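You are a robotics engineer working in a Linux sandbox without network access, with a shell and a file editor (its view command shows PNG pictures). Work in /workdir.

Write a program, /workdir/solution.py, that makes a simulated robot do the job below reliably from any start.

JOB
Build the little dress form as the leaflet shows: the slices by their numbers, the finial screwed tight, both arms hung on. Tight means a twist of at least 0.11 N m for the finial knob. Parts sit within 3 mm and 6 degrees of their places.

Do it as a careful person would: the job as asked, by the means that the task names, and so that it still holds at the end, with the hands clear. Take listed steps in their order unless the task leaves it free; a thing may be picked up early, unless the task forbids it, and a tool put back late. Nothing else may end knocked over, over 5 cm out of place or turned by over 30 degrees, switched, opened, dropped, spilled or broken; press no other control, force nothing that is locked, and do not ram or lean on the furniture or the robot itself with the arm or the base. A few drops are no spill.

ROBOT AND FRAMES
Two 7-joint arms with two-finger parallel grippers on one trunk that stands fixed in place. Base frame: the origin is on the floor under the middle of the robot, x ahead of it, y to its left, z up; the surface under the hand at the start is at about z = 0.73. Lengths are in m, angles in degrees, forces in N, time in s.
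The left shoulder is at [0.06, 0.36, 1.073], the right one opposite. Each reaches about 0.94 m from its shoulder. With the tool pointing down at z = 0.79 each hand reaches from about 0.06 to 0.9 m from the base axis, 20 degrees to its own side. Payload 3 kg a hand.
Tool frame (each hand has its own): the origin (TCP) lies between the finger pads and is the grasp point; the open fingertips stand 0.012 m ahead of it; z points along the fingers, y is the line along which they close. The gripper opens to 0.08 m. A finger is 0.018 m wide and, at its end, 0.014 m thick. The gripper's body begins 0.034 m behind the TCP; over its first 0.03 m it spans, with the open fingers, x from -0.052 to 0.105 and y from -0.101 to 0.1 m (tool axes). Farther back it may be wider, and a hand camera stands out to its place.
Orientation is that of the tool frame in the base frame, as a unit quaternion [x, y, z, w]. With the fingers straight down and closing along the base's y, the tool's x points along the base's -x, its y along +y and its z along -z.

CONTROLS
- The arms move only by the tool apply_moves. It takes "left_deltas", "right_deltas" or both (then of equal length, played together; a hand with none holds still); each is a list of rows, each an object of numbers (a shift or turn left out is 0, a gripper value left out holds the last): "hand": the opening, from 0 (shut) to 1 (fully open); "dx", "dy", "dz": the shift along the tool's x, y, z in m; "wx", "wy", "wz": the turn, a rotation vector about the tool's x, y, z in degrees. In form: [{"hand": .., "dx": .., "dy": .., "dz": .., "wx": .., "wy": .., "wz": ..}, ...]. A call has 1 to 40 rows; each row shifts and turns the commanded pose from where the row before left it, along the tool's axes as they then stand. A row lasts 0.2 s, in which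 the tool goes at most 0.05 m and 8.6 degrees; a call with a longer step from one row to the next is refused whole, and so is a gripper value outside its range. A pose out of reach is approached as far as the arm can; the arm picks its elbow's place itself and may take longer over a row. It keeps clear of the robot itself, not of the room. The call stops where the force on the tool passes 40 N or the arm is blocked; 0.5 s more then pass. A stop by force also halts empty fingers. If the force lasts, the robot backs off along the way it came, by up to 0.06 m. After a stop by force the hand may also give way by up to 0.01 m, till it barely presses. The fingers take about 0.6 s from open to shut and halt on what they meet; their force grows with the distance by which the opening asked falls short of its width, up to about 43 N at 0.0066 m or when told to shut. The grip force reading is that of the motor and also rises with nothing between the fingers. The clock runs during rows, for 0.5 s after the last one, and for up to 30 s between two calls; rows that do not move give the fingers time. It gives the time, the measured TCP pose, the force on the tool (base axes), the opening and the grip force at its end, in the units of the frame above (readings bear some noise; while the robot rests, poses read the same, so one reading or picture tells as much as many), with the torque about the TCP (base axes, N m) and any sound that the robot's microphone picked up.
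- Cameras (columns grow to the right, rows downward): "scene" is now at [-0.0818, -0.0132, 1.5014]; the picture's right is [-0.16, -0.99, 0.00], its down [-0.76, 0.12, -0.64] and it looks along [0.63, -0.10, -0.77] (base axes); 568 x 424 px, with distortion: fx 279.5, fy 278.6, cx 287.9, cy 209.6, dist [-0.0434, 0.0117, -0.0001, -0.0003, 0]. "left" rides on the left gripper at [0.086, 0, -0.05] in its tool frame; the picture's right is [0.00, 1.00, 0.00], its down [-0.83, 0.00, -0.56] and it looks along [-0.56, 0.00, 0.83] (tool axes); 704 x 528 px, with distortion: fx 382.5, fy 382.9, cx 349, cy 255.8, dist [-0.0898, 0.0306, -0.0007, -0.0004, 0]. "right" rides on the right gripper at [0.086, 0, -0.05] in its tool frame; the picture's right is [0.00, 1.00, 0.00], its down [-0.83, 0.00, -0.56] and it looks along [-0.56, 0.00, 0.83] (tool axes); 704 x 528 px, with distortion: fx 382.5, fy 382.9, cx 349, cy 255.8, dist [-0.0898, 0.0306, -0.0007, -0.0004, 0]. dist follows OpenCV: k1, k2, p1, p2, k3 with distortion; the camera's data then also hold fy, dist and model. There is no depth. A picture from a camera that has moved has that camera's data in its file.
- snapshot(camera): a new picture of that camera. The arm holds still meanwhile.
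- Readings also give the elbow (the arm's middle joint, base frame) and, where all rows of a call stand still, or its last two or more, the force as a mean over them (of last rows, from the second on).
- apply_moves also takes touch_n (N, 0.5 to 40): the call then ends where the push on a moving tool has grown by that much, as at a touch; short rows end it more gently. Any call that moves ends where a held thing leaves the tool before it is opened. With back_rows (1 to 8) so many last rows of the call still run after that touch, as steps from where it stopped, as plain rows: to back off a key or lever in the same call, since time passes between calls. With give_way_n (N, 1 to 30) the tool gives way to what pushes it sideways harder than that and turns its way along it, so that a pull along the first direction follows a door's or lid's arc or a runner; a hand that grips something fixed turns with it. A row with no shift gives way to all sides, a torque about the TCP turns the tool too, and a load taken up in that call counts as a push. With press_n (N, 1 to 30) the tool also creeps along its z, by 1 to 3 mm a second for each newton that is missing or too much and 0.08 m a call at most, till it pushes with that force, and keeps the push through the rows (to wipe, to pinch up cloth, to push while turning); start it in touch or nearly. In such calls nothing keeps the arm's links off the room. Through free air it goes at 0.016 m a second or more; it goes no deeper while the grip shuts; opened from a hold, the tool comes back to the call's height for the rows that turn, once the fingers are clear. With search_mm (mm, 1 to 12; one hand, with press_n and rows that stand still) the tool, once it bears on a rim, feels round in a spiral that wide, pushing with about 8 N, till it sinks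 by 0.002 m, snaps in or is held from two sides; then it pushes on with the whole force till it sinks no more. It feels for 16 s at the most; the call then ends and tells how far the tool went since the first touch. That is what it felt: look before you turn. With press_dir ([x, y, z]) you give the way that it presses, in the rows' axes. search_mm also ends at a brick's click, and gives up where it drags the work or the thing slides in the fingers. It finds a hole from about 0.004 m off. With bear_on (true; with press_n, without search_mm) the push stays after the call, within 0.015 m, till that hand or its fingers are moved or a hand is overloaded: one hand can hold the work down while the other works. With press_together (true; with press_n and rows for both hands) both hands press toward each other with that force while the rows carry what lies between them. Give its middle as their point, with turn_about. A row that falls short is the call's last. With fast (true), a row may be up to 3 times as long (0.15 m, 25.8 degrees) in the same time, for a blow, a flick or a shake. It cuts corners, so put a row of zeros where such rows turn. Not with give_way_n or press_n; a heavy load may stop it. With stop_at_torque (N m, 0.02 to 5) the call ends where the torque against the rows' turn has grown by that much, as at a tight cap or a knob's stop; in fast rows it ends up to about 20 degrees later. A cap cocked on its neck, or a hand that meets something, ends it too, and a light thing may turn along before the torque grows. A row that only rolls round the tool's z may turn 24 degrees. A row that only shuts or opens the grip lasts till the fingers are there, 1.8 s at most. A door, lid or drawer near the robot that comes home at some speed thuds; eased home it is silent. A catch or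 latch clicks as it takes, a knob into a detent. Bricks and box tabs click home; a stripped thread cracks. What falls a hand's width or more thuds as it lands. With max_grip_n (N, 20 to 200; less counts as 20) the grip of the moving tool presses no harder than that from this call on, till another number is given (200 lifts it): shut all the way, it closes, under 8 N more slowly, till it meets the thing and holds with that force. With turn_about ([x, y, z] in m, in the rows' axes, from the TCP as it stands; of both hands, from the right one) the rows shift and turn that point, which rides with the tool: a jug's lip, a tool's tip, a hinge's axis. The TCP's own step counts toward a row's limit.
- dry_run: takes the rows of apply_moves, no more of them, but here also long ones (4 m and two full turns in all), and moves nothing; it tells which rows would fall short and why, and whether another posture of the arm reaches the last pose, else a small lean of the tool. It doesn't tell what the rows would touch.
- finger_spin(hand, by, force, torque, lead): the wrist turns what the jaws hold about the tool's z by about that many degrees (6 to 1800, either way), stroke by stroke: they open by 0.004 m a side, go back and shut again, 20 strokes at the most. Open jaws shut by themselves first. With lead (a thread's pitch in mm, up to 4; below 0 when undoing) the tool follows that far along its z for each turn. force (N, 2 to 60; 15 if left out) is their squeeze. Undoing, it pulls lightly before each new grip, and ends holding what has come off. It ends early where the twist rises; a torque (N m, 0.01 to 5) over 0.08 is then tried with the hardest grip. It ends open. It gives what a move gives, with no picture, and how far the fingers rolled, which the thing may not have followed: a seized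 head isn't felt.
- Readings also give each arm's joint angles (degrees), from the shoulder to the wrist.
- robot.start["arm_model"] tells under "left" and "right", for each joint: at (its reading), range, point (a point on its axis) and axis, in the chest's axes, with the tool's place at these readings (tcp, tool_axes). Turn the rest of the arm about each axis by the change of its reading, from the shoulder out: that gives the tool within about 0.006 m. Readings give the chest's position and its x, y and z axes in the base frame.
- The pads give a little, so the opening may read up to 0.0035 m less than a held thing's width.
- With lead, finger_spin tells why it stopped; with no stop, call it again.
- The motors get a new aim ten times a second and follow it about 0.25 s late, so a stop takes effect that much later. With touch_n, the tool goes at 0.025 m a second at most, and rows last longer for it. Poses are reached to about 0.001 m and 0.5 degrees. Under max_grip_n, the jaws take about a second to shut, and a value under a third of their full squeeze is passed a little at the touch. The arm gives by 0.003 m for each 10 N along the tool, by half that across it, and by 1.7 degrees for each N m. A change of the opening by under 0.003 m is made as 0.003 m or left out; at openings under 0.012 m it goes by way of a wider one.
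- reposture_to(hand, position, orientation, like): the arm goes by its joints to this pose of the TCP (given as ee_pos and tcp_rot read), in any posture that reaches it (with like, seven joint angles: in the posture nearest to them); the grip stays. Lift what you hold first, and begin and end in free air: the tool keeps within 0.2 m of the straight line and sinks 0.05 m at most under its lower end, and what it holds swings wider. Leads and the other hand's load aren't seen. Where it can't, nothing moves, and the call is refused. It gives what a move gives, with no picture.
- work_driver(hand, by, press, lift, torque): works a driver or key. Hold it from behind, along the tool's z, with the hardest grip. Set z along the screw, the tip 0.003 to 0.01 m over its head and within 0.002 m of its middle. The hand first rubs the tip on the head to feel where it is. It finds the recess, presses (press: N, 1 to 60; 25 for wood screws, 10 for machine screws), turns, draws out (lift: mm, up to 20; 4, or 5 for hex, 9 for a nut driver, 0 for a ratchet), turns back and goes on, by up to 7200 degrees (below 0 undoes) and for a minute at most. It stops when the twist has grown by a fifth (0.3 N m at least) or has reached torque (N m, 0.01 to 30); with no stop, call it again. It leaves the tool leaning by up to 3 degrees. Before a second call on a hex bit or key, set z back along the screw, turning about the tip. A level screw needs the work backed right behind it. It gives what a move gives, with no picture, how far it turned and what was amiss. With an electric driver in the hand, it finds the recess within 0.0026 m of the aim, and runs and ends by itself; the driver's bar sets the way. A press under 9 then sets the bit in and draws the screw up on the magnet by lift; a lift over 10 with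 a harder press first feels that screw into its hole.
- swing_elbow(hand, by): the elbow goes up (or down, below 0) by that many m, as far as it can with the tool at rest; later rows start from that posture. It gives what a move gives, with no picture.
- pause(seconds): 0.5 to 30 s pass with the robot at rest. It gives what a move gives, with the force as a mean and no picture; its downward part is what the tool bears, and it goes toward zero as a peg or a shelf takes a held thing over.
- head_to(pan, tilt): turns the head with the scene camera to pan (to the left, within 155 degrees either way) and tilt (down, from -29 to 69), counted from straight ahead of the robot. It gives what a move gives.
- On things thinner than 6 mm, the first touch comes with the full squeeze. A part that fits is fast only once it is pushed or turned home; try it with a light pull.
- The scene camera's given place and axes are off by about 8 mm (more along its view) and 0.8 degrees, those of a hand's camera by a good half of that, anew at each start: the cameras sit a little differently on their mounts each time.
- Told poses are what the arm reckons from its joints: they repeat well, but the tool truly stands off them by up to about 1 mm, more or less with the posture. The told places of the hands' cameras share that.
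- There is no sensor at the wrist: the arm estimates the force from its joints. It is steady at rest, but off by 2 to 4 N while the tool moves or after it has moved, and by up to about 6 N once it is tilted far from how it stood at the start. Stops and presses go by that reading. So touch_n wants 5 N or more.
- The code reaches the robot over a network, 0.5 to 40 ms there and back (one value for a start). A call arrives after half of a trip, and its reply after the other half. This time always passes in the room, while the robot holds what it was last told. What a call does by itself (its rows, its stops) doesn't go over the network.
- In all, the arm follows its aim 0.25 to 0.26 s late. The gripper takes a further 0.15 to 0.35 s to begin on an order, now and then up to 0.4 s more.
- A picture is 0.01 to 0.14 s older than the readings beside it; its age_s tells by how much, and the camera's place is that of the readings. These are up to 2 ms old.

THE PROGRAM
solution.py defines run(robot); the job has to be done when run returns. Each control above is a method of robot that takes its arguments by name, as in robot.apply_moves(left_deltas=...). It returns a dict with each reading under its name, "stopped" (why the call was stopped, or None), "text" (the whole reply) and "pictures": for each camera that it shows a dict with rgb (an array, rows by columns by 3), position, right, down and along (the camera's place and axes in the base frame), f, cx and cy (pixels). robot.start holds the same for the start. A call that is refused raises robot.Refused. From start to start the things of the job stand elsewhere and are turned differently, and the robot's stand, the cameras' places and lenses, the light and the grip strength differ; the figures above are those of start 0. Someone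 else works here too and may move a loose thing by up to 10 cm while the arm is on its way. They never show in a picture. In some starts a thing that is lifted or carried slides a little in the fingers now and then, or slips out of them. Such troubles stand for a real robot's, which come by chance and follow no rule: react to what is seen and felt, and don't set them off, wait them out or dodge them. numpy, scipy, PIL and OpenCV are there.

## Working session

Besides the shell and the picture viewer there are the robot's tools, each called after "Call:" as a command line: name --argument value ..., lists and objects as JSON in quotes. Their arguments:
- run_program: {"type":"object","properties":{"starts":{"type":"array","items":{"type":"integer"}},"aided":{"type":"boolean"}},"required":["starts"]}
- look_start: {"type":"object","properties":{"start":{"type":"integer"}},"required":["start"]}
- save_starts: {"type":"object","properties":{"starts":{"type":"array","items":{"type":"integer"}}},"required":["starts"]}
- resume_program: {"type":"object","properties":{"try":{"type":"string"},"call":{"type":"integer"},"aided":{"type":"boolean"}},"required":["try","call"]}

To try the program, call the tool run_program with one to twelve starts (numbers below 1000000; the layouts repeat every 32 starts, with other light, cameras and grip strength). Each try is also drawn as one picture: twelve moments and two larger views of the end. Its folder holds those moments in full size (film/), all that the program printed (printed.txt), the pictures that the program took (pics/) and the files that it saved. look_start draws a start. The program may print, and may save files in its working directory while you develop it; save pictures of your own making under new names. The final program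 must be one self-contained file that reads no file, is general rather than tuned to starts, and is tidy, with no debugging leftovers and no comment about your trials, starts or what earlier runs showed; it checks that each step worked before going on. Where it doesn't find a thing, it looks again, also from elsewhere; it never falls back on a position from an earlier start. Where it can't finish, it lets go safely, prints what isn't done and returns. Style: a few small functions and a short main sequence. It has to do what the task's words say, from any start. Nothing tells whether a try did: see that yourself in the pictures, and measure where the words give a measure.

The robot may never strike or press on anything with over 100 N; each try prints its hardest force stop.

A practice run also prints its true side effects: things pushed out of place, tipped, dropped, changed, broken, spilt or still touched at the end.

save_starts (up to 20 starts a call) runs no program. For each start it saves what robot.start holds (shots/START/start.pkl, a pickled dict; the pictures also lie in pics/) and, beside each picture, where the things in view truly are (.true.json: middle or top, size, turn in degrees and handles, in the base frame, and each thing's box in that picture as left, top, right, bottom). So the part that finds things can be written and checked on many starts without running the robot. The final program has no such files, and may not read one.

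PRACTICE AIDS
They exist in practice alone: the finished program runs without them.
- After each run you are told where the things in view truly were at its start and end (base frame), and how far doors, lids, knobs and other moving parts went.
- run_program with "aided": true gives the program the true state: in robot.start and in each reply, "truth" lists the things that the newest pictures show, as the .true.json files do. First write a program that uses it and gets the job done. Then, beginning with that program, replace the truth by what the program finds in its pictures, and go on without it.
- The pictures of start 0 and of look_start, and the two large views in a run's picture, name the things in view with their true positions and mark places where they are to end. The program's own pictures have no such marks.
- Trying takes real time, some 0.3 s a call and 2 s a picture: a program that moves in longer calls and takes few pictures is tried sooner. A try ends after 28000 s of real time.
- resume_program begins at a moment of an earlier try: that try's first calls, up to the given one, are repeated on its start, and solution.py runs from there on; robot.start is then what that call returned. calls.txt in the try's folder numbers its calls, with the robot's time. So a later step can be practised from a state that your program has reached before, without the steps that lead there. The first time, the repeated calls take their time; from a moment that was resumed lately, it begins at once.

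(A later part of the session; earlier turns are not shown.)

```bash
cd /workdir; ls; wc -l src/*.py; ls dev | head -100; cat dev/mk.sh
```

```text
__pycache__
dev
pics
runs
shots
solution.py
src
start0
   95 src/a_geom.py
   78 src/b_arm.py
  101 src/b_hand.py
  127 src/c_shape.py
  131 src/d_view.py
   82 src/e_calib.py
  213 src/f_search.py
  139 src/g_room.py
  287 src/h_plan.py
  151 src/i_look.py
  170 src/j_carry.py
  214 src/k_build.py
   76 src/l_main.py
 1864 total
L.sh
cal.pkl
calib0.py
cam0.py
col.pkl
core.py
e1.py
e10.py
e11.py
e2.py
e3.py
e4.py
e5.py
e6.py
e7.py
e8.py
e9.py
e_full.py
e_mech.py
e_survey.py
e_t.py
ed.py
fin.py
g2.py
g3.py
g4.py
geo.pkl
geo.py
lg.sh
lib0.py
m.png
m2.png
mhip.png
mk.sh
mneck.png
mont.py
o1.txt
o2.txt
p1.py
p10.py
p11.py
p12.py
p13.py
p14.py
p15.py
p16.py
p2.py
p20.py
p21.py
p22.py
p23.py
p24.py
p3.py
p4.py
p5.py
p6.py
p7.py
p8.py
p9.py
pv.py
refine.py
resume.txt
scene_1.pkl
scene_11.pkl
scene_12.pkl
scene_14.pkl
scene_16.pkl
scene_20.pkl
scene_25.pkl
scene_28.pkl
scene_4.pkl
scene_5.pkl
scene_8.pkl
scene_9.pkl
sm.sh
sm2.sh
st.pkl
st309.pkl
st389.pkl
t1.py
t10.py
t11.py
t12.py
t13.py
t14.py
t15.py
t16.py
t17.py
t18.py
t19.py
t2.py
t20.py
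t21.py
t22.py
t23.py
t24.py
t25.py
t26.py
t27.py
t28.py
#!/bin/bash
# usage: mk.sh [devfiles...]   -> /workdir/solution.py
cd /workdir/dev; cat ../src/[a-y]_*.py "$@" > /workdir/solution.py
python3 -m py_compile /workdir/solution.py
```

```bash
cd /workdir; cat src/a_geom.py src/b_arm.py src/b_hand.py
```

```text
import contextlib
import copy
import functools
import itertools
from collections import Counter, namedtuple

import cv2
import numpy as np
from numpy.linalg import inv, norm
from scipy.linalg import block_diag, polar
from scipy.ndimage import gaussian_filter1d, maximum_filter1d
from scipy.optimize import least_squares
from scipy.spatial import ConvexHull
from scipy.spatial.distance import cdist
from scipy.spatial.transform import Rotation

MM = 0.001
UP = np.array([0.0, 0.0, 1.0])


class Trouble(Exception):
    """A step did not work out."""


# ---------------------------------------------------------------- poses (4 x 4 matrices)

def shift(x=0.0, y=0.0, z=0.0):
    pose = np.eye(4)
    pose[:3, 3] = x, y, z
    return pose


def screw(six):
    """The pose of a shift and a rotation vector."""
    pose = shift(*six[:3])
    pose[:3, :3] = cv2.Rodrigues(np.array(six[3:6], float))[0]
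    return pose


def unscrew(pose):
    return np.r_[pose[:3, 3], Rotation.from_matrix(pose[:3, :3]).as_rotvec()]


def turn(axis, degrees):
    return screw(np.radians(degrees) * np.eye(6)[3 + "xyz".index(axis)])


def stretch(axis, factor):
    return np.eye(4) + (factor - 1) * np.outer(np.r_[axis, 0], np.r_[axis, 0])


def about(point, motion):
    """A motion, made about a point in place of the origin."""
    return shift(*point) @ motion @ shift(*-point)


def unstretched(pose, middle):
    """The rigid pose that is nearest to a stretched one around a point."""
    rigid = np.eye(4)
    rigid[:3, :3] = polar(pose[:3, :3])[0]
    return placed(rigid, apply(pose, middle)) @ shift(*-middle)


def placed(pose, position):
    """The same orientation at another position."""
    return shift(*(position - pose[:3, 3])) @ pose


def apply(pose, points):
    return np.asarray(points) @ pose[:3, :3].T + pose[:3, 3]


def unit(vectors):
    return vectors / np.maximum(norm(vectors, axis=-1, keepdims=True), 1e-12)


def angle(a, b):
    return np.degrees(np.arccos(np.clip(unit(a) @ unit(b), -1, 1)))


def apart(a, b):
    """How far the points within a decimetre of two poses lie from one another, at the most."""
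    step = unscrew(inv(a) @ b)
    return norm(step[:3]) + 0.1 * norm(step[3:])


def heading(vector):
    return np.degrees(np.arctan2(vector[1], vector[0]))


def wrap(degrees, period=360):
    return (degrees + period / 2) % period - period / 2


DOWN = turn("y", 180)


# ---------------------------------------------------------------- the arms' kinematics

JOINT_RANGE = np.array([[-164, -99, -164, 6, -164, -33, -209], [164, 99, 164, 174, 164, 179, 119]])
JOINT_MARGIN = np.array([10, 8, 10, 3, 10, 8, 9])
LEVERS = np.radians([0.6, 0.6, 0.4, 0.45, 0.2, 0.2, 0.1])
UPPER_ARM, FOREARM, WRIST = (0.0825, 0, 0.316), (-0.0825, 0, 0.384), (-0.088, 0, 0.207)


def span(a, b):
    """Roughly how far the hand moves from one posture to another."""
    return abs(np.subtract(a, b)) @ LEVERS


class Arm:
    """Joint angles (degrees, as they read) and poses of one arm."""

    def __init__(self, sign):
        self.sign = sign
        self.shoulder = np.array([0.06, 0.36 * sign, 1.073])
        self.mirror = np.array([-sign, 1, -sign, 1, -sign, 1, -sign])
        self.rest = self.postures([shift(0.38, 0.38 * sign, 1.25) @ DOWN])[0][0]

    def forward(self, joints):
        """The poses of the elbow, the wrist (mirrored with the arm) and the tool."""
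        q = joints * self.mirror
        elbow = (shift(*self.shoulder) @ turn("z", q[0]) @ turn("y", q[1]) @ turn("z", q[2])
                 @ shift(*UPPER_ARM) @ turn("y", q[3]))
        wrist = elbow @ shift(*FOREARM) @ turn("z", q[4]) @ turn("y", q[5])
        return elbow, wrist * (1, -self.sign, 1, 1), wrist @ shift(*WRIST) @ turn("z", q[6])

    def solutions(self, pose, rolls):
        """All postures that reach the pose with these last joint angles; NaN where there is none."""
        def spun(axis, angles):
            return Rotation.from_rotvec(np.outer(np.nan_to_num(angles), np.eye(3)[axis]))

        q7 = np.tile(np.radians(rolls), 2)
        wrist = Rotation.from_matrix(pose[:3, :3]) * spun(2, -q7)
        line = wrist.inv().apply(pose[:3, 3] - self.shoulder) - WRIST
        upper, fore = norm(UPPER_ARM), norm(FOREARM)
        with np.errstate(all="ignore"):
            bend = np.arccos(((line ** 2).sum(1) - upper ** 2 - fore ** 2) / (2 * upper * fore))
            q4 = bend + np.arctan2(UPPER_ARM[0], UPPER_ARM[2]) - np.arctan2(FOREARM[0], FOREARM[2])
            reach = spun(1, -q4).apply(UPPER_ARM) + FOREARM
            q5 = np.arcsin(-line[:, 1] / reach[:, 0])
        q5[len(rolls):] = np.pi - q5[len(rolls):]
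        q6 = np.arctan2(reach[:, 0] * np.cos(q5), reach[:, 2]) - np.arctan2(line[:, 0], line[:, 2])
        m = (wrist * spun(1, -q6) * spun(2, -q5) * spun(1, -q4)).as_matrix()
        q = np.degrees(np.c_[np.arctan2(m[:, 1, 2], m[:, 0, 2]), np.arccos(np.clip(m[:, 2, 2], -1, 1)),
                             np.arctan2(m[:, 2, 1], -m[:, 2, 0]), q4, q5, q6, q7])
        q = np.array([q, q * [1, -1, 1, 1, 1, 1, 1] + [180, 0, 180, 0, 0, 0, 0]]) * self.mirror
        return wrap(q - JOINT_RANGE.mean(0)) + JOINT_RANGE.mean(0)

    def postures(self, poses, suit=lambda postures: True):
        """The easiest postures that suit a short straight move through the poses, and their strain."""
        outward = (poses[0][:3, 3] - self.shoulder) @ poses[0][:3, :3]
        rolls = 180 - heading(outward) + np.arange(-180, 180, 3)
        q = np.array([self.solutions(pose, rolls) for pose in poses])
        swapped = abs(q[:, ::-1] - q[0]).sum(3) < abs(q - q[0]).sum(3)
        q = np.where(swapped[..., None], q[:, ::-1], q).reshape(len(poses), -1, 7)
        room = np.minimum(q - JOINT_RANGE[0], JOINT_RANGE[1] - q) - JOINT_MARGIN
        with np.errstate(invalid="ignore"):
            fine = (room > 0).all((0, 2)) & (q[..., 3] > 40).all(0) & (np.ptp(q, axis=0) < 50).all(1)
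        strain = (abs(q[..., [2, 4]]).sum(2) / 100 + np.exp(-room.clip(0) / 8).sum(2)).max(0)
        ranked = np.argsort(np.where(fine, strain, np.inf))[:min(fine.sum(), 60):5]
        return next(((q[:, index], strain[index]) for index in ranked if suit(q[:, index])), (None, np.inf))

    def raised(self, joints, sprinkled):
        """Postures like this one that have the tool higher up, so many of them chosen by lot."""
        found = [joints - np.eye(7)[1] * by for by in (15, 30, 50)]
        found += list(np.random.default_rng(0).normal(found[1], 15, (sprinkled, 7)))
        tool = self.forward(joints)[2]
        outward = unit((tool[:3, 3] - self.shoulder) * (1, 1, 0))
        for up, out in itertools.product((0.06, 0.12, 0.2, 0.3), (0, -0.4, 0.3)):
            q = self.solutions(shift(*up * (UP + out * outward)) @ tool, (joints * self.mirror)[6:]).reshape(-1, 7)
            found += list(q[(abs(q - joints) < 60).all(1)])
        return [q for q in found if (np.minimum(q - JOINT_RANGE[0], JOINT_RANGE[1] - q) > JOINT_MARGIN / 2).all()]


# ---------------------------------------------------------------- the hands

MOUNT = shift(0.086, 0, -0.05) @ turn("y", -34.2) @ turn("z", 90)


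def told_pose(picture):
    pose = shift(*picture["position"])
    pose[:3, :3] = Rotation.from_matrix(np.c_[picture["right"], picture["down"], picture["along"]]).as_matrix()
    return pose


def glide(poses, step):
    """The poses of straight moves from each pose to the next, one for each row."""
    rows = []
    for start, goal in zip(poses, poses[1:]):
        way, spin = goal[:3, 3] - start[:3, 3], unscrew(inv(start) @ goal)[3:]
        count = int(np.ceil(max(norm(way) / step, np.degrees(norm(spin)) / 6, 1e-3)))
        rows += [shift(*share * way) @ start @ screw(np.r_[0, 0, 0, share * spin])
                 for share in np.arange(1, count + 1) / count]
    return rows


def rows_through(poses):
    steps = [unscrew(inv(a) @ b) for a, b in zip(poses, poses[1:])]
    return [dict(zip(("dx", "dy", "dz", "wx", "wy", "wz"),
                     np.r_[step[:3], np.degrees(step[3:])].tolist())) for step in steps]


class Hand(Arm):
    """One arm with its gripper and camera; load is the part it holds, and hold that part's pose in the tool frame."""

    def __init__(self, robot, side):
        super().__init__(1 if side == "left" else -1)
        self.robot, self.side = robot, side
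        self.mount, self.cast, self.board = MOUNT, None, None
        self.load, self.hold, self.grip = None, None, None
        self.read(robot.start)
        self.aim = self.pose

    def read(self, reply):
        self.reply, self.stopped = reply, reply["stopped"]
        self.pose = shift(*reply[self.side + "_ee_pos"])
        self.pose[:3, :3] = Rotation.from_quat(reply[self.side + "_tcp_rot"]).as_matrix()
        self.joints = np.array(reply[self.side + "_joint angles"])
        self.gap = reply[self.side + "_finger_gap"]

    def play(self, rows, **options):
        self.read(self.robot.apply_moves(**{self.side + "_deltas": rows}, **options))

    def move(self, *goals, step=0.02, rest=1, **options):
        """Goes straight through the poses and stands still for some rows; True if nothing stopped it."""
        poses = [self.aim] + glide([self.aim, *goals], step)
        self.play(rows_through(poses + poses[-1:] * rest), **options)
        self.aim = self.pose if self.stopped or "press_n" in options else poses[-1]
        return not self.stopped

    def assume(self, joints, splits=3):
        """Goes to a posture by the joints; where that is refused, in shorter stages, and at last in a straight line."""
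        goal = self.forward(joints)[2]
        try:
            self.read(self.robot.reposture_to(hand=self.side, position=goal[:3, 3].tolist(), like=joints.tolist(),
                                              orientation=Rotation.from_matrix(goal[:3, :3]).as_quat().tolist()))
        except self.robot.Refused:
            if splits:
                self.assume((self.joints + joints) / 2, splits - 1)
                self.assume(joints, splits - 1)
            else:
                self.move(goal)
        arrived = not self.stopped and apart(self.pose, goal) < 0.01
        self.aim = goal if arrived else self.pose
        if not arrived:
            raise Trouble("the %s arm did not get to its posture" % self.side)

    def fingers(self, gap, **options):
        for _ in range(2):
            self.play([{"hand": float(np.clip(gap / 0.08, 0, 1))}], **options)
            if not self.stopped:
                break
            self.aim = self.pose

    def spin(self, **options):
        """Turns what is between the fingers; True if the twist stopped it."""
        self.read(self.robot.finger_spin(hand=self.side, **options))
        self.aim = self.pose
        return "twist" in (self.stopped or "")

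    def squashed(self):
        """The pose of the held part; one of linen and foam is narrower between the fingers."""
        least = 0.7 if "linen" in SHAPES[self.load].materials else 1
        return self.pose @ stretch((0, 1, 0), np.clip((self.gap + MM) / self.grip.width, least, 1)) @ self.hold

    def finger_shapes(self):
        return [(FINGER, self.pose @ turn("z", yaw) @ shift(y=self.gap / 2)) for yaw in (0, 180)]

    def look(self):
        self.read(self.robot.pause(seconds=0.5))
        picture = self.robot.snapshot(camera=self.side)["pictures"][self.side]
        self.pose = placed(told_pose(picture) @ inv(MOUNT), self.pose[:3, 3])
        return View(picture, self.pose @ self.mount, self.cast, self.finger_shapes())
```

```bash
cd /workdir; cat src/c_shape.py src/d_view.py src/e_calib.py
```

```text
# ---------------------------------------------------------------- the look of things (in mm)

def oval(a, front, back, z, count=32):
    """The outline of a slice; its front is toward -y."""
    around = np.arange(count) * 2 * np.pi / count
    x, y = (np.sign(v) * abs(v) ** 0.8 for v in (np.cos(around), np.sin(around)))
    return np.c_[a * x, np.where(y < 0, front, back) * y, np.full(count, z)]


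def lathe(*profile, x=0.0, y=0.0, count=20):
    """The points of a round body, from its (radius, height) pairs."""
    around = np.arange(count) * 2 * np.pi / count
    return np.array([(x + r * np.cos(a), y + r * np.sin(a), z) for r, z in profile for a in around])


def block(xs, ys, zs):
    return np.array(list(itertools.product(xs, ys, zs)), float)


def square(half, zs, x=0.0):
    return block((x - half, x + half), (-half, half), zs)


class Shape:
    """Convex pieces, each a material and its corners, with points along their edges and skin."""

    def __init__(self, pieces, spacing=1.5):
        self.spacing, self.planes, edges, skin = spacing * MM, [], [], []
        for material, corners in pieces:
            hull = ConvexHull(corners * MM)
            self.planes.append(np.unique(hull.equations.round(7), axis=0))
            edges += self.edge_points(hull, self.spacing)
            skin += [(*row, material) for row in self.skin_points(hull, 1.6 * self.spacing)]
        self.edges = np.array(edges)
        skin = list(itertools.compress(skin, self.depth(np.array([row[0] for row in skin])) < 2e-5))
        self.points, self.normals, self.materials = (np.array(column) for column in zip(*skin))
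        self.corners = np.concatenate([corners for _, corners in pieces]) * MM
        self.boxes = np.array([(corners.min(0), corners.max(0)) for _, corners in pieces]) * MM
        self.box = np.array([self.corners.min(0), self.corners.max(0)])
        self.middle, self.radius = self.box.mean(0), norm(np.ptp(self.box, axis=0)) / 2
        self.cell = min(self.radius / 8, 0.015)
        self.sparse = self.points[np.unique((self.points / self.cell).round(), axis=0, return_index=True)[1]]

    @staticmethod
    def edge_points(hull, spacing):
        """Rows of a point, the way its edge runs and the normals of the faces beside it."""
        rows = []
        for face, corner in np.ndindex(hull.neighbors.shape):
            normals = hull.equations[[face, hull.neighbors[face, corner]], :3]
            if face < hull.neighbors[face, corner] and normals[0] @ normals[1] < 0.99999:
                a, b = hull.points[np.delete(hull.simplices[face], corner)]
                count = max(1, round(norm(b - a) / spacing))
                rows += [(a + (b - a) * (i + 0.5) / count, unit(b - a), *normals) for i in range(count)]
        return rows

    @staticmethod
    def skin_points(hull, spacing):
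        """Evenly spread points on the faces, each with its normal."""
        a, b, c = hull.points[hull.simplices].transpose(1, 0, 2)
        areas = np.cumsum(norm(np.cross(b - a, c - a), axis=1)) / 2
        face = np.searchsorted(areas, np.arange(0, areas[-1], spacing ** 2))
        shares = np.outer(np.arange(len(face)), (0.7549, 0.5698)) % 1
        u, v = np.where(shares.sum(1, keepdims=True) > 1, 1 - shares, shares).T[..., None]
        return zip(a[face] + u * (b - a)[face] + v * (c - a)[face], hull.equations[face, :3])

    def depth(self, points):
        """How deep the points lie inside."""
        return -np.min([(points @ p[:, :3].T + p[:, 3]).max(1) for p in self.planes], axis=0)

    def hides(self, eye, points, slack=0.4 * MM):
        """Which of the points the shape hides from the eye."""
        hidden, length = np.zeros(len(points), bool), norm(points - eye, axis=1)
        for planes in self.planes:
            rate = (points - eye) @ planes[:, :3].T + 1e-12
            cross = -(planes[:, :3] @ eye + planes[:, 3] + 5e-5) / rate
            enter = np.where(rate < 0, cross, 0).max(1)
            hidden |= (enter < np.where(rate > 0, cross, 9).min(1)) & (enter < 1 - slack / length)
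        return hidden


OUTLINES = np.array([(43, 26, 29), (44, 27, 30), (40, 25, 27), (32, 22, 21), (33, 23, 21),
                     (37, 29, 23), (40, 33, 25), (46, 25, 24), (50, 19, 20)], float)
SLICES = {"hem": "purple", "hip": "blue", "belly": "teal", "waist": "red",
          "midriff": "lime", "rib": "orange", "bust": "pink", "shoulder": "yellow"}


def pegs(z):
    return [("wood", lathe((r, z), (r, z + 6.7), (r - 1.2, z + 7.9), x=x)) for x, r in ((14, 5.65), (-14, 3.85))]


def slice_shape(number, colour):
    def section(z, extra=0.0):
        return oval(*(OUTLINES[number - 1] * (20 - z) + OUTLINES[number] * z) / 20 + extra, z)

    pieces = [("linen", np.r_[section(0), section(20)]),
              (colour, np.r_[section(7.1, 0.2), section(12.7, 0.2)])]
    pieces += [("black", lathe((r, -0.1), (r, 1), x=x)) for x, r in ((14, 5.9), (-14, 4.1))]
    if number < len(SLICES):
        return Shape(pieces + pegs(20) + [(colour, lathe((7.4, 19), (7.4, 20.1), y=-12.5))])
    return Shape(pieces + [("black", square(4.3, (19, 20.1), x)) for x in (-37, 37)]
                 + [("wood", square(6, (20, 30))), (colour, lathe((7.4, 19), (7.4, 20.1), x=-19))])


SHAPES = {name: slice_shape(i + 1, colour) for i, (name, colour) in enumerate(SLICES.items())}
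SHAPES["stand"] = Shape([("walnut", np.r_[oval(*OUTLINES[0], 68), oval(*OUTLINES[0], 75)]),
                         ("black", lathe((65, 0), (65, 8), (14, 20), count=40)),
                         ("black", lathe((9, 20), (9, 68)))] + pegs(75))
SHAPES["neck"] = Shape([("linen", lathe((15.5, 0), (12.45, 26), count=32)),
                        ("brass", lathe((2.95, 26), (2.95, 38.5), (2.1, 39.8), count=12)), ("black", square(6.25, (-0.1, 1)))])
SHAPES["disc"] = Shape([("walnut", lathe((14.35, 0), (14.35, 4.6), count=32))])
SHAPES["finial"] = Shape([("brass", lathe((7.8, 0), (7.5, 3), (5, 6))),
                          ("brass", lathe((5, 6), (10.5, 11.1), (11, 20), (5.9, 26.4), (0.3, 29))),
                          ("brass", lathe((3.2, -0.1), (3.2, 1), count=12))])
ARMS = ("first arm", "second arm")
SHAPES[ARMS[0]] = SHAPES[ARMS[1]] = Shape([
    ("linen", np.concatenate([lathe((1.5, 0), (3.7, 2), (4.4, 5.5), (3.7, 9), (1.5, 11), x=x, y=y, count=8)
                              for x in (-3.9, 27) for y in (-5.4, 5.4)])),
    ("linen", lathe((8, 7), (11, 3), (8.5, -82), (7.5, -85), (5.5, -86.4), x=25.5)),
    ("wood", square(4, (-16, 1)))])
SHAPES["board"] = Shape([("green", block((-165, 165), (-440, 440), (-9, 0)))], 8)
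SHAPES["rack"] = Shape([("wood", np.r_[oval(50, 12, 12, 0), oval(50, 12, 12, 95)])], 2)
SHAPES["leaflet"] = Shape([("paper", np.r_[block((-96, -93), (-210, 210), (4,)), block((43, 46), (-210, 210), (265,))]),
                           ("paper", block((-96, 96), (-210, 210), (0, 3)))], 5)
FINGER = Shape([("black", block((-10, 10), (-0.5, 15.5), (-7, 13))),
                ("paper", np.r_[block((-10, 10), (7, 16), (-5,)), block((-12, 12), (11, 29), (-24, -40))])], 6)


# ---------------------------------------------------------------- pictures

# For each material: the two ends of its range of tints (log red and log blue over green, counted from
# the board's green), the tolerance around them, and its least and greatest brightness.
TINTS = {"linen": ((0.43, 0.03), (0.46, 0.0), 0.04, 35, 255), "wood": ((0.53, -0.11), (0.62, -0.26), 0.05, 35, 255),
         "walnut": ((0.57, 0.03), (0.72, -0.06), 0.05, 0, 150), "black": ((0.38, 0.15), (0.48, 0.0), 0.08, 0, 120),
         "paper": ((0.38, 0.13), (0.42, 0.06), 0.04, 70, 255), "brass": ((0.55, -0.55), (0.6, -1.4), (0.17, 0.08), 0, 255),
         "purple": ((0.56, 0.4), (0.8, 0.85), 0.08, 0, 255), "blue": ((0.27, 0.42), (-0.05, 0.75), 0.09, 0, 255),
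         "teal": ((0.08, 0.14), (-0.55, 0.19), 0.045, 0, 255), "red": ((0.9, 0.04), (1.6, 0.08), 0.08, 0, 255),
         "lime": ((0.1, -0.15), (-0.2, -0.3), 0.055, 0, 255), "orange": ((0.76, -0.22), (1.0, -0.6), 0.07, 0, 255),
         "pink": ((0.7, 0.26), (0.92, 0.36), 0.06, 0, 255), "yellow": ((0.54, -0.48), (0.6, -1.1), 0.08, 0, 255)}


def tint(colour):
    return np.log(colour[..., ::2] + 4) - np.log(colour[..., 1:2] + 4)


class View:
    """A picture, the pose and colour cast of its camera, and the shapes (with poses) that screen it."""

    def __init__(self, picture, pose, cast=None, screens=()):
        self.rgb = picture["rgb"].astype(np.float32)
        self.lens = np.array([[picture["f"], 0, picture["cx"]], [0, picture["fy"], picture["cy"]], [0, 0, 1]])
        self.distortion = np.array(picture["dist"], float)
        self.pose, self.cast, self.screens, self.maps = pose, cast, list(screens), {}

    def project(self, points):
        """The pixels of points in the base frame."""
        local = apply(inv(self.pose), points)
        x, y = np.moveaxis(local[..., :2] / np.maximum(local[..., 2:], 1e-3), -1, 0).clip(-2, 2)
        k1, k2, p1, p2, k3 = self.distortion
        rr = x * x + y * y
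        scale = 1 + rr * (k1 + rr * (k2 + rr * k3)) + 2 * p1 * y + 2 * p2 * x
        return np.stack([x * scale + p2 * rr, y * scale + p1 * rr], -1) * self.lens.diagonal()[:2] + self.lens[:2, 2]

    def onto(self, pixels, z):
        """Where the rays through the pixels meet the level plane at height z."""
        flat = cv2.undistortPointsIter(np.array(pixels, float).reshape(-1, 1, 2), self.lens, self.distortion,
                                       None, None, (3, 20, 1e-6)).reshape(-1, 2)
        rays = np.c_[flat, np.ones(len(flat))] @ self.pose[:3, :3].T
        return self.pose[:3, 3] + rays * ((z - self.pose[2, 3]) / np.minimum(rays[:, 2:], -1e-3))

    def sample(self, pixels, image=None):
        image = self.rgb if image is None else image
        flat = pixels.reshape(-1, 2).astype(np.float32)
        padded = np.resize(flat, (len(flat) // 512 + 1, 512, 2)) if len(flat) else np.zeros((1, 1, 2), np.float32)
        values = cv2.remap(image, padded, None, cv2.INTER_LINEAR, borderMode=cv2.BORDER_REPLICATE)
        return values.reshape(-1, *image.shape[2:])[:len(flat)].reshape(pixels.shape[:-1] + image.shape[2:])

    def frames(self, points, border=3):
        pixels = self.project(points)
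        return ((pixels > border) & (pixels < np.array(self.rgb.shape[1::-1]) - border)).all(-1)

    def shows(self, points, screens=()):
        """Which points lie in the picture and behind no screen."""
        seen = self.frames(points)
        for shape, pose in self.screens + list(screens):
            eye, local = inv(pose)[:3] @ self.pose[:, 3], apply(inv(pose), points[seen])
            near = norm(np.cross(unit(local - eye), shape.middle - eye), axis=1) < shape.radius
            seen[np.flatnonzero(seen)[near]] = ~shape.hides(eye, local[near])
        return seen

    def outline(self, shape, pose, screens=()):
        """Points on the shape's creases and contours that show, and the way they run."""
        points, ways, normals = shape.edges[:, 0], shape.edges[:, 1], shape.edges[:, 2:]
        facing = np.einsum("nij,nj->ni", normals, inv(pose)[:3] @ self.pose[:, 3] - points) > 0
        crease = (normals[:, 0] * normals[:, 1]).sum(1) < 0.6
        keep = np.flatnonzero((facing[:, 0] != facing[:, 1]) | (facing.all(1) & crease))
        keep = keep[self.shows(apply(pose, points[keep]), [(shape, pose), *screens])]
        return points[keep], ways[keep]

    def likeness(self, material):
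        """For each pixel, how much it looks like that material (0 to 1)."""
        if material not in self.maps:
            first, last, tolerance, dark, bright = TINTS[material]
            smooth, way = cv2.GaussianBlur(self.rgb, (0, 0), 0.7), np.float32(np.subtract(last, first) / tolerance)
            off = (tint(smooth) - np.float32(self.cast + first)) / np.float32(tolerance)
            off -= (off @ way / (way @ way)).clip(0, 1)[..., None] * way
            lit = (smooth[..., 1] >= dark) & (smooth[..., 1] <= bright)
            self.maps[material] = np.exp(-(off[..., 0] ** 2 + off[..., 1] ** 2) / 2) * lit
        return self.maps[material]

    def contrast(self, pixels, normals, offsets):
        """How sharply the picture changes across an edge, at these offsets from each of its pixels."""
        along = np.linspace(-1.5, 1.5, 3)[:, None, None, None] * normals[:, None, ::-1] * (1, -1)
        colour = self.sample(pixels[:, None] + offsets[:, None] * normals[:, None] + along).mean(0)
        change = gaussian_filter1d(colour, 1.4, axis=1, order=1, mode="nearest") * 2
        shade = (change * unit(colour + 5)).sum(2)
        hue = np.maximum((change ** 2).sum(2) - shade ** 2, 0)
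        return np.sqrt(shade ** 2 + 16 * hue) / (norm(colour.mean(1), axis=1, keepdims=True) + 30)


def fit(shape, pose, views, spread, reach=8, screens=(), squeeze=np.zeros(3), axes=np.eye(3)):
    """Moves a shape till its edges lie on those in the pictures; gives its pose and the share that do.

    spread: how far it may be off, along (mm) and about (degrees) the axes; reach: in pixels;
    squeeze: the line along which the shape may be narrower or wider.
    """
    stiff = block_diag(axes, axes, 1) / np.r_[np.multiply(spread[:3], MM), np.radians(spread[3:]), 0.03]
    prior, drift = stiff @ stiff.T, np.zeros(7)
    for width in (reach, max(reach / 2, 3), 3):
        offsets, middle = np.arange(-width - 2, width + 2.1, 0.5), apply(pose, shape.middle)
        found = [edge_evidence(view, shape, pose, offsets, screens) for view in views]
        if sum(len(points) for points, _, _ in found) < 12:
            return pose, 0.0
        points, across, evidence = (np.concatenate(column) for column in zip(*found))
        slopes = np.c_[across, np.cross(points - middle, across), (across @ squeeze) * ((points - middle) @ squeeze)]
        step = np.zeros(7)
        for blur in np.geomspace(width / 2.5, 0.8, 12):
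            weights = evidence * np.exp(-0.5 * ((offsets - (slopes @ step)[:, None]) / blur) ** 2)
            total = weights.sum(1) + 1e-9
            trust = total / (total + 0.4) / (6 * max(blur, 1) ** 2)
            step = np.linalg.solve((slopes.T * trust) @ slopes + prior,
                                   slopes.T @ (trust * (weights @ offsets) / total) - prior @ drift)
        pose, drift = about(middle, screw(step) @ stretch(squeeze, 1 + step[6])) @ pose, drift + step
    exposure = min(1, max(len(points) for points, _, _ in found) * shape.spacing / (2 * shape.radius))
    return pose, exposure ** 2 * np.mean(np.max(evidence * (abs(offsets - (slopes @ step)[:, None]) < 0.6), axis=1))


def edge_evidence(view, shape, pose, offsets, screens):
    """The shape's edge points, how a shift moves each across its edge in the picture, and where edges are seen."""
    points, ways = view.outline(shape, pose, screens)
    points, ways = apply(pose, points), ways @ pose[:3, :3].T
    pixels = view.project(points)
    motion = (view.project(points[:, None] + 1e-5 * np.eye(3)) - pixels[:, None]) / 1e-5
    normals = unit(np.einsum("ni,nij->nj", ways, motion))[:, ::-1] * (1, -1)
    contrast = view.contrast(pixels, normals, offsets)
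    crest = maximum_filter1d(contrast, 7, axis=1) + 1e-6
    return points, np.einsum("nij,nj->ni", motion, normals), (contrast / crest) ** 4 * crest ** 2 / (crest ** 2 + 0.05 ** 2)


# ---------------------------------------------------------------- the board, whose grid sets the cameras right

BOARD_Z, TABLE_Z, TABLE_FRONT = 0.739, 0.730, -0.2


def greenish(colour):
    return (colour[..., 1] > 1.05 * colour[..., 0]) & (colour[..., 1] > 0.95 * colour[..., 2])


def find_board(views):
    """The board is the large green rectangle on the table."""
    step = 4 * MM
    x, y = np.meshgrid(np.arange(0, 1.2, step), np.arange(-0.9, 0.9, step))
    plane, votes = np.dstack([x, y, np.full_like(x, BOARD_Z)]), np.zeros(x.shape)
    for view in views:
        seen = view.frames(plane) & (norm(plane - view.pose[:3, 3], axis=2) < 2 * (view.pose[2, 3] - BOARD_Z))
        votes[seen] += np.where(greenish(view.sample(view.project(plane[seen]))), 1, -0.6)
    best, patch = (0.3, None), np.dstack([*np.meshgrid(np.arange(-65, 66), np.arange(-120, 121)), np.zeros((241, 131))])
    green = np.sign(votes).clip(-0.4, 1)
    for yaw in np.arange(-10, 10.1, 1.0):
        inside = (abs(apply(turn("z", -yaw), patch * step))[..., :2] < SHAPES["board"].box[1, :2]).all(2)
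        match = cv2.filter2D(green, -1, inside / inside.sum(), borderType=cv2.BORDER_CONSTANT)
        if match.max() > best[0]:
            best = match.max(), shift(*plane.reshape(-1, 3)[match.argmax()]) @ turn("z", yaw)
    return best[1]


def colour_cast(views, board):
    """The tint of the board's green in these views."""
    points = apply(board, SHAPES["board"].points)
    colours = np.concatenate([view.sample(view.project(points[view.shows(points)])) for view in views])
    return np.median(tint(colours[greenish(colours)]), axis=0)


def grid_lines(view, board, reach):
    """Pieces of the board's main grid lines: a point of each, its normal and the ray that it is seen on."""
    xs, ys = np.arange(-150, 151, 50) * MM, np.arange(-425, 426, 50) * MM
    middles, normals = np.array([((x, y + 0.025, 0), (1, 0, 0)) for x in xs for y in ys[:-1]]
                                + [((x + 0.025, y, 0), (0, 1, 0)) for x in xs[:-1] for y in ys]).transpose(1, 0, 2)
    near = view.frames(apply(board, middles), 25) & (norm(apply(board, middles) - view.pose[:3, 3], axis=1) < 0.45)
    middles, normals = middles[near], normals[near]
    offsets, along = np.arange(-reach, reach, 0.25 * MM), np.linspace(-0.018, 0.018, 19)
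    colour = view.sample(view.project(apply(board, middles[:, None, None] + offsets[:, None, None] * normals[:, None, None]
                                            + along[:, None] * np.cross(normals, UP)[:, None, None])))
    bright = np.log(colour.sum(3) + 3).mean(2)
    ridge = gaussian_filter1d(bright, 2, mode="nearest") - gaussian_filter1d(bright, 8, mode="nearest")
    crest = ridge[:, 1:-1].argmax(1) + 1
    before, top, after = (ridge[np.arange(len(ridge)), crest + i] for i in (-1, 0, 1))
    offset = offsets[crest] + 0.25 * MM * np.clip((after - before) / np.maximum(4 * top - 2 * (before + after), 1e-9), -1, 1)
    good = (greenish(colour).mean((1, 2)) > 0.9) & (top > 0.03)
    return middles[good], normals[good], apply(inv(view.pose) @ board, middles + offset[:, None] * normals)[good]


def grid_errors(camera, board, lines):
    middles, normals, rays = lines
    camera = inv(board) @ camera
    rays = rays @ camera[:3, :3].T
    return ((camera[:3, 3] - rays * camera[2, 3] / rays[:, 2:] - middles) * normals).sum(1) / MM


def calibrate(views, board):
    """Corrects the poses of one camera's views; gives the error of its mount and the board's exact pose."""
    told, guess = [view.pose for view in views], np.zeros(10)

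    def poses(x):
        return [pose @ screw(x) for pose in told], board @ screw(np.r_[x[6:9], 0, 0, x[9]])

    def errors(x):
        cameras, where = poses(x)
        return np.concatenate([grid_errors(camera, where, found) for camera, found in zip(cameras, lines)]
                              + [x * (50, 50, 50, 30, 30, 30, 10, 10, 500, 10)])

    for reach in np.array([22, 14, 8, 4, 3]) * MM:
        lines = [grid_lines(view, poses(guess)[1], reach) for view in views]
        guess = least_squares(errors, guess, loss="cauchy", f_scale=reach * 150).x
        for view, pose in zip(views, poses(guess)[0]):
            view.pose = pose
    if np.sum(abs(errors(guess)) < 0.5) < 80:
        raise Trouble("the board's grid is not seen well")
    return screw(guess), poses(guess)[1]
```

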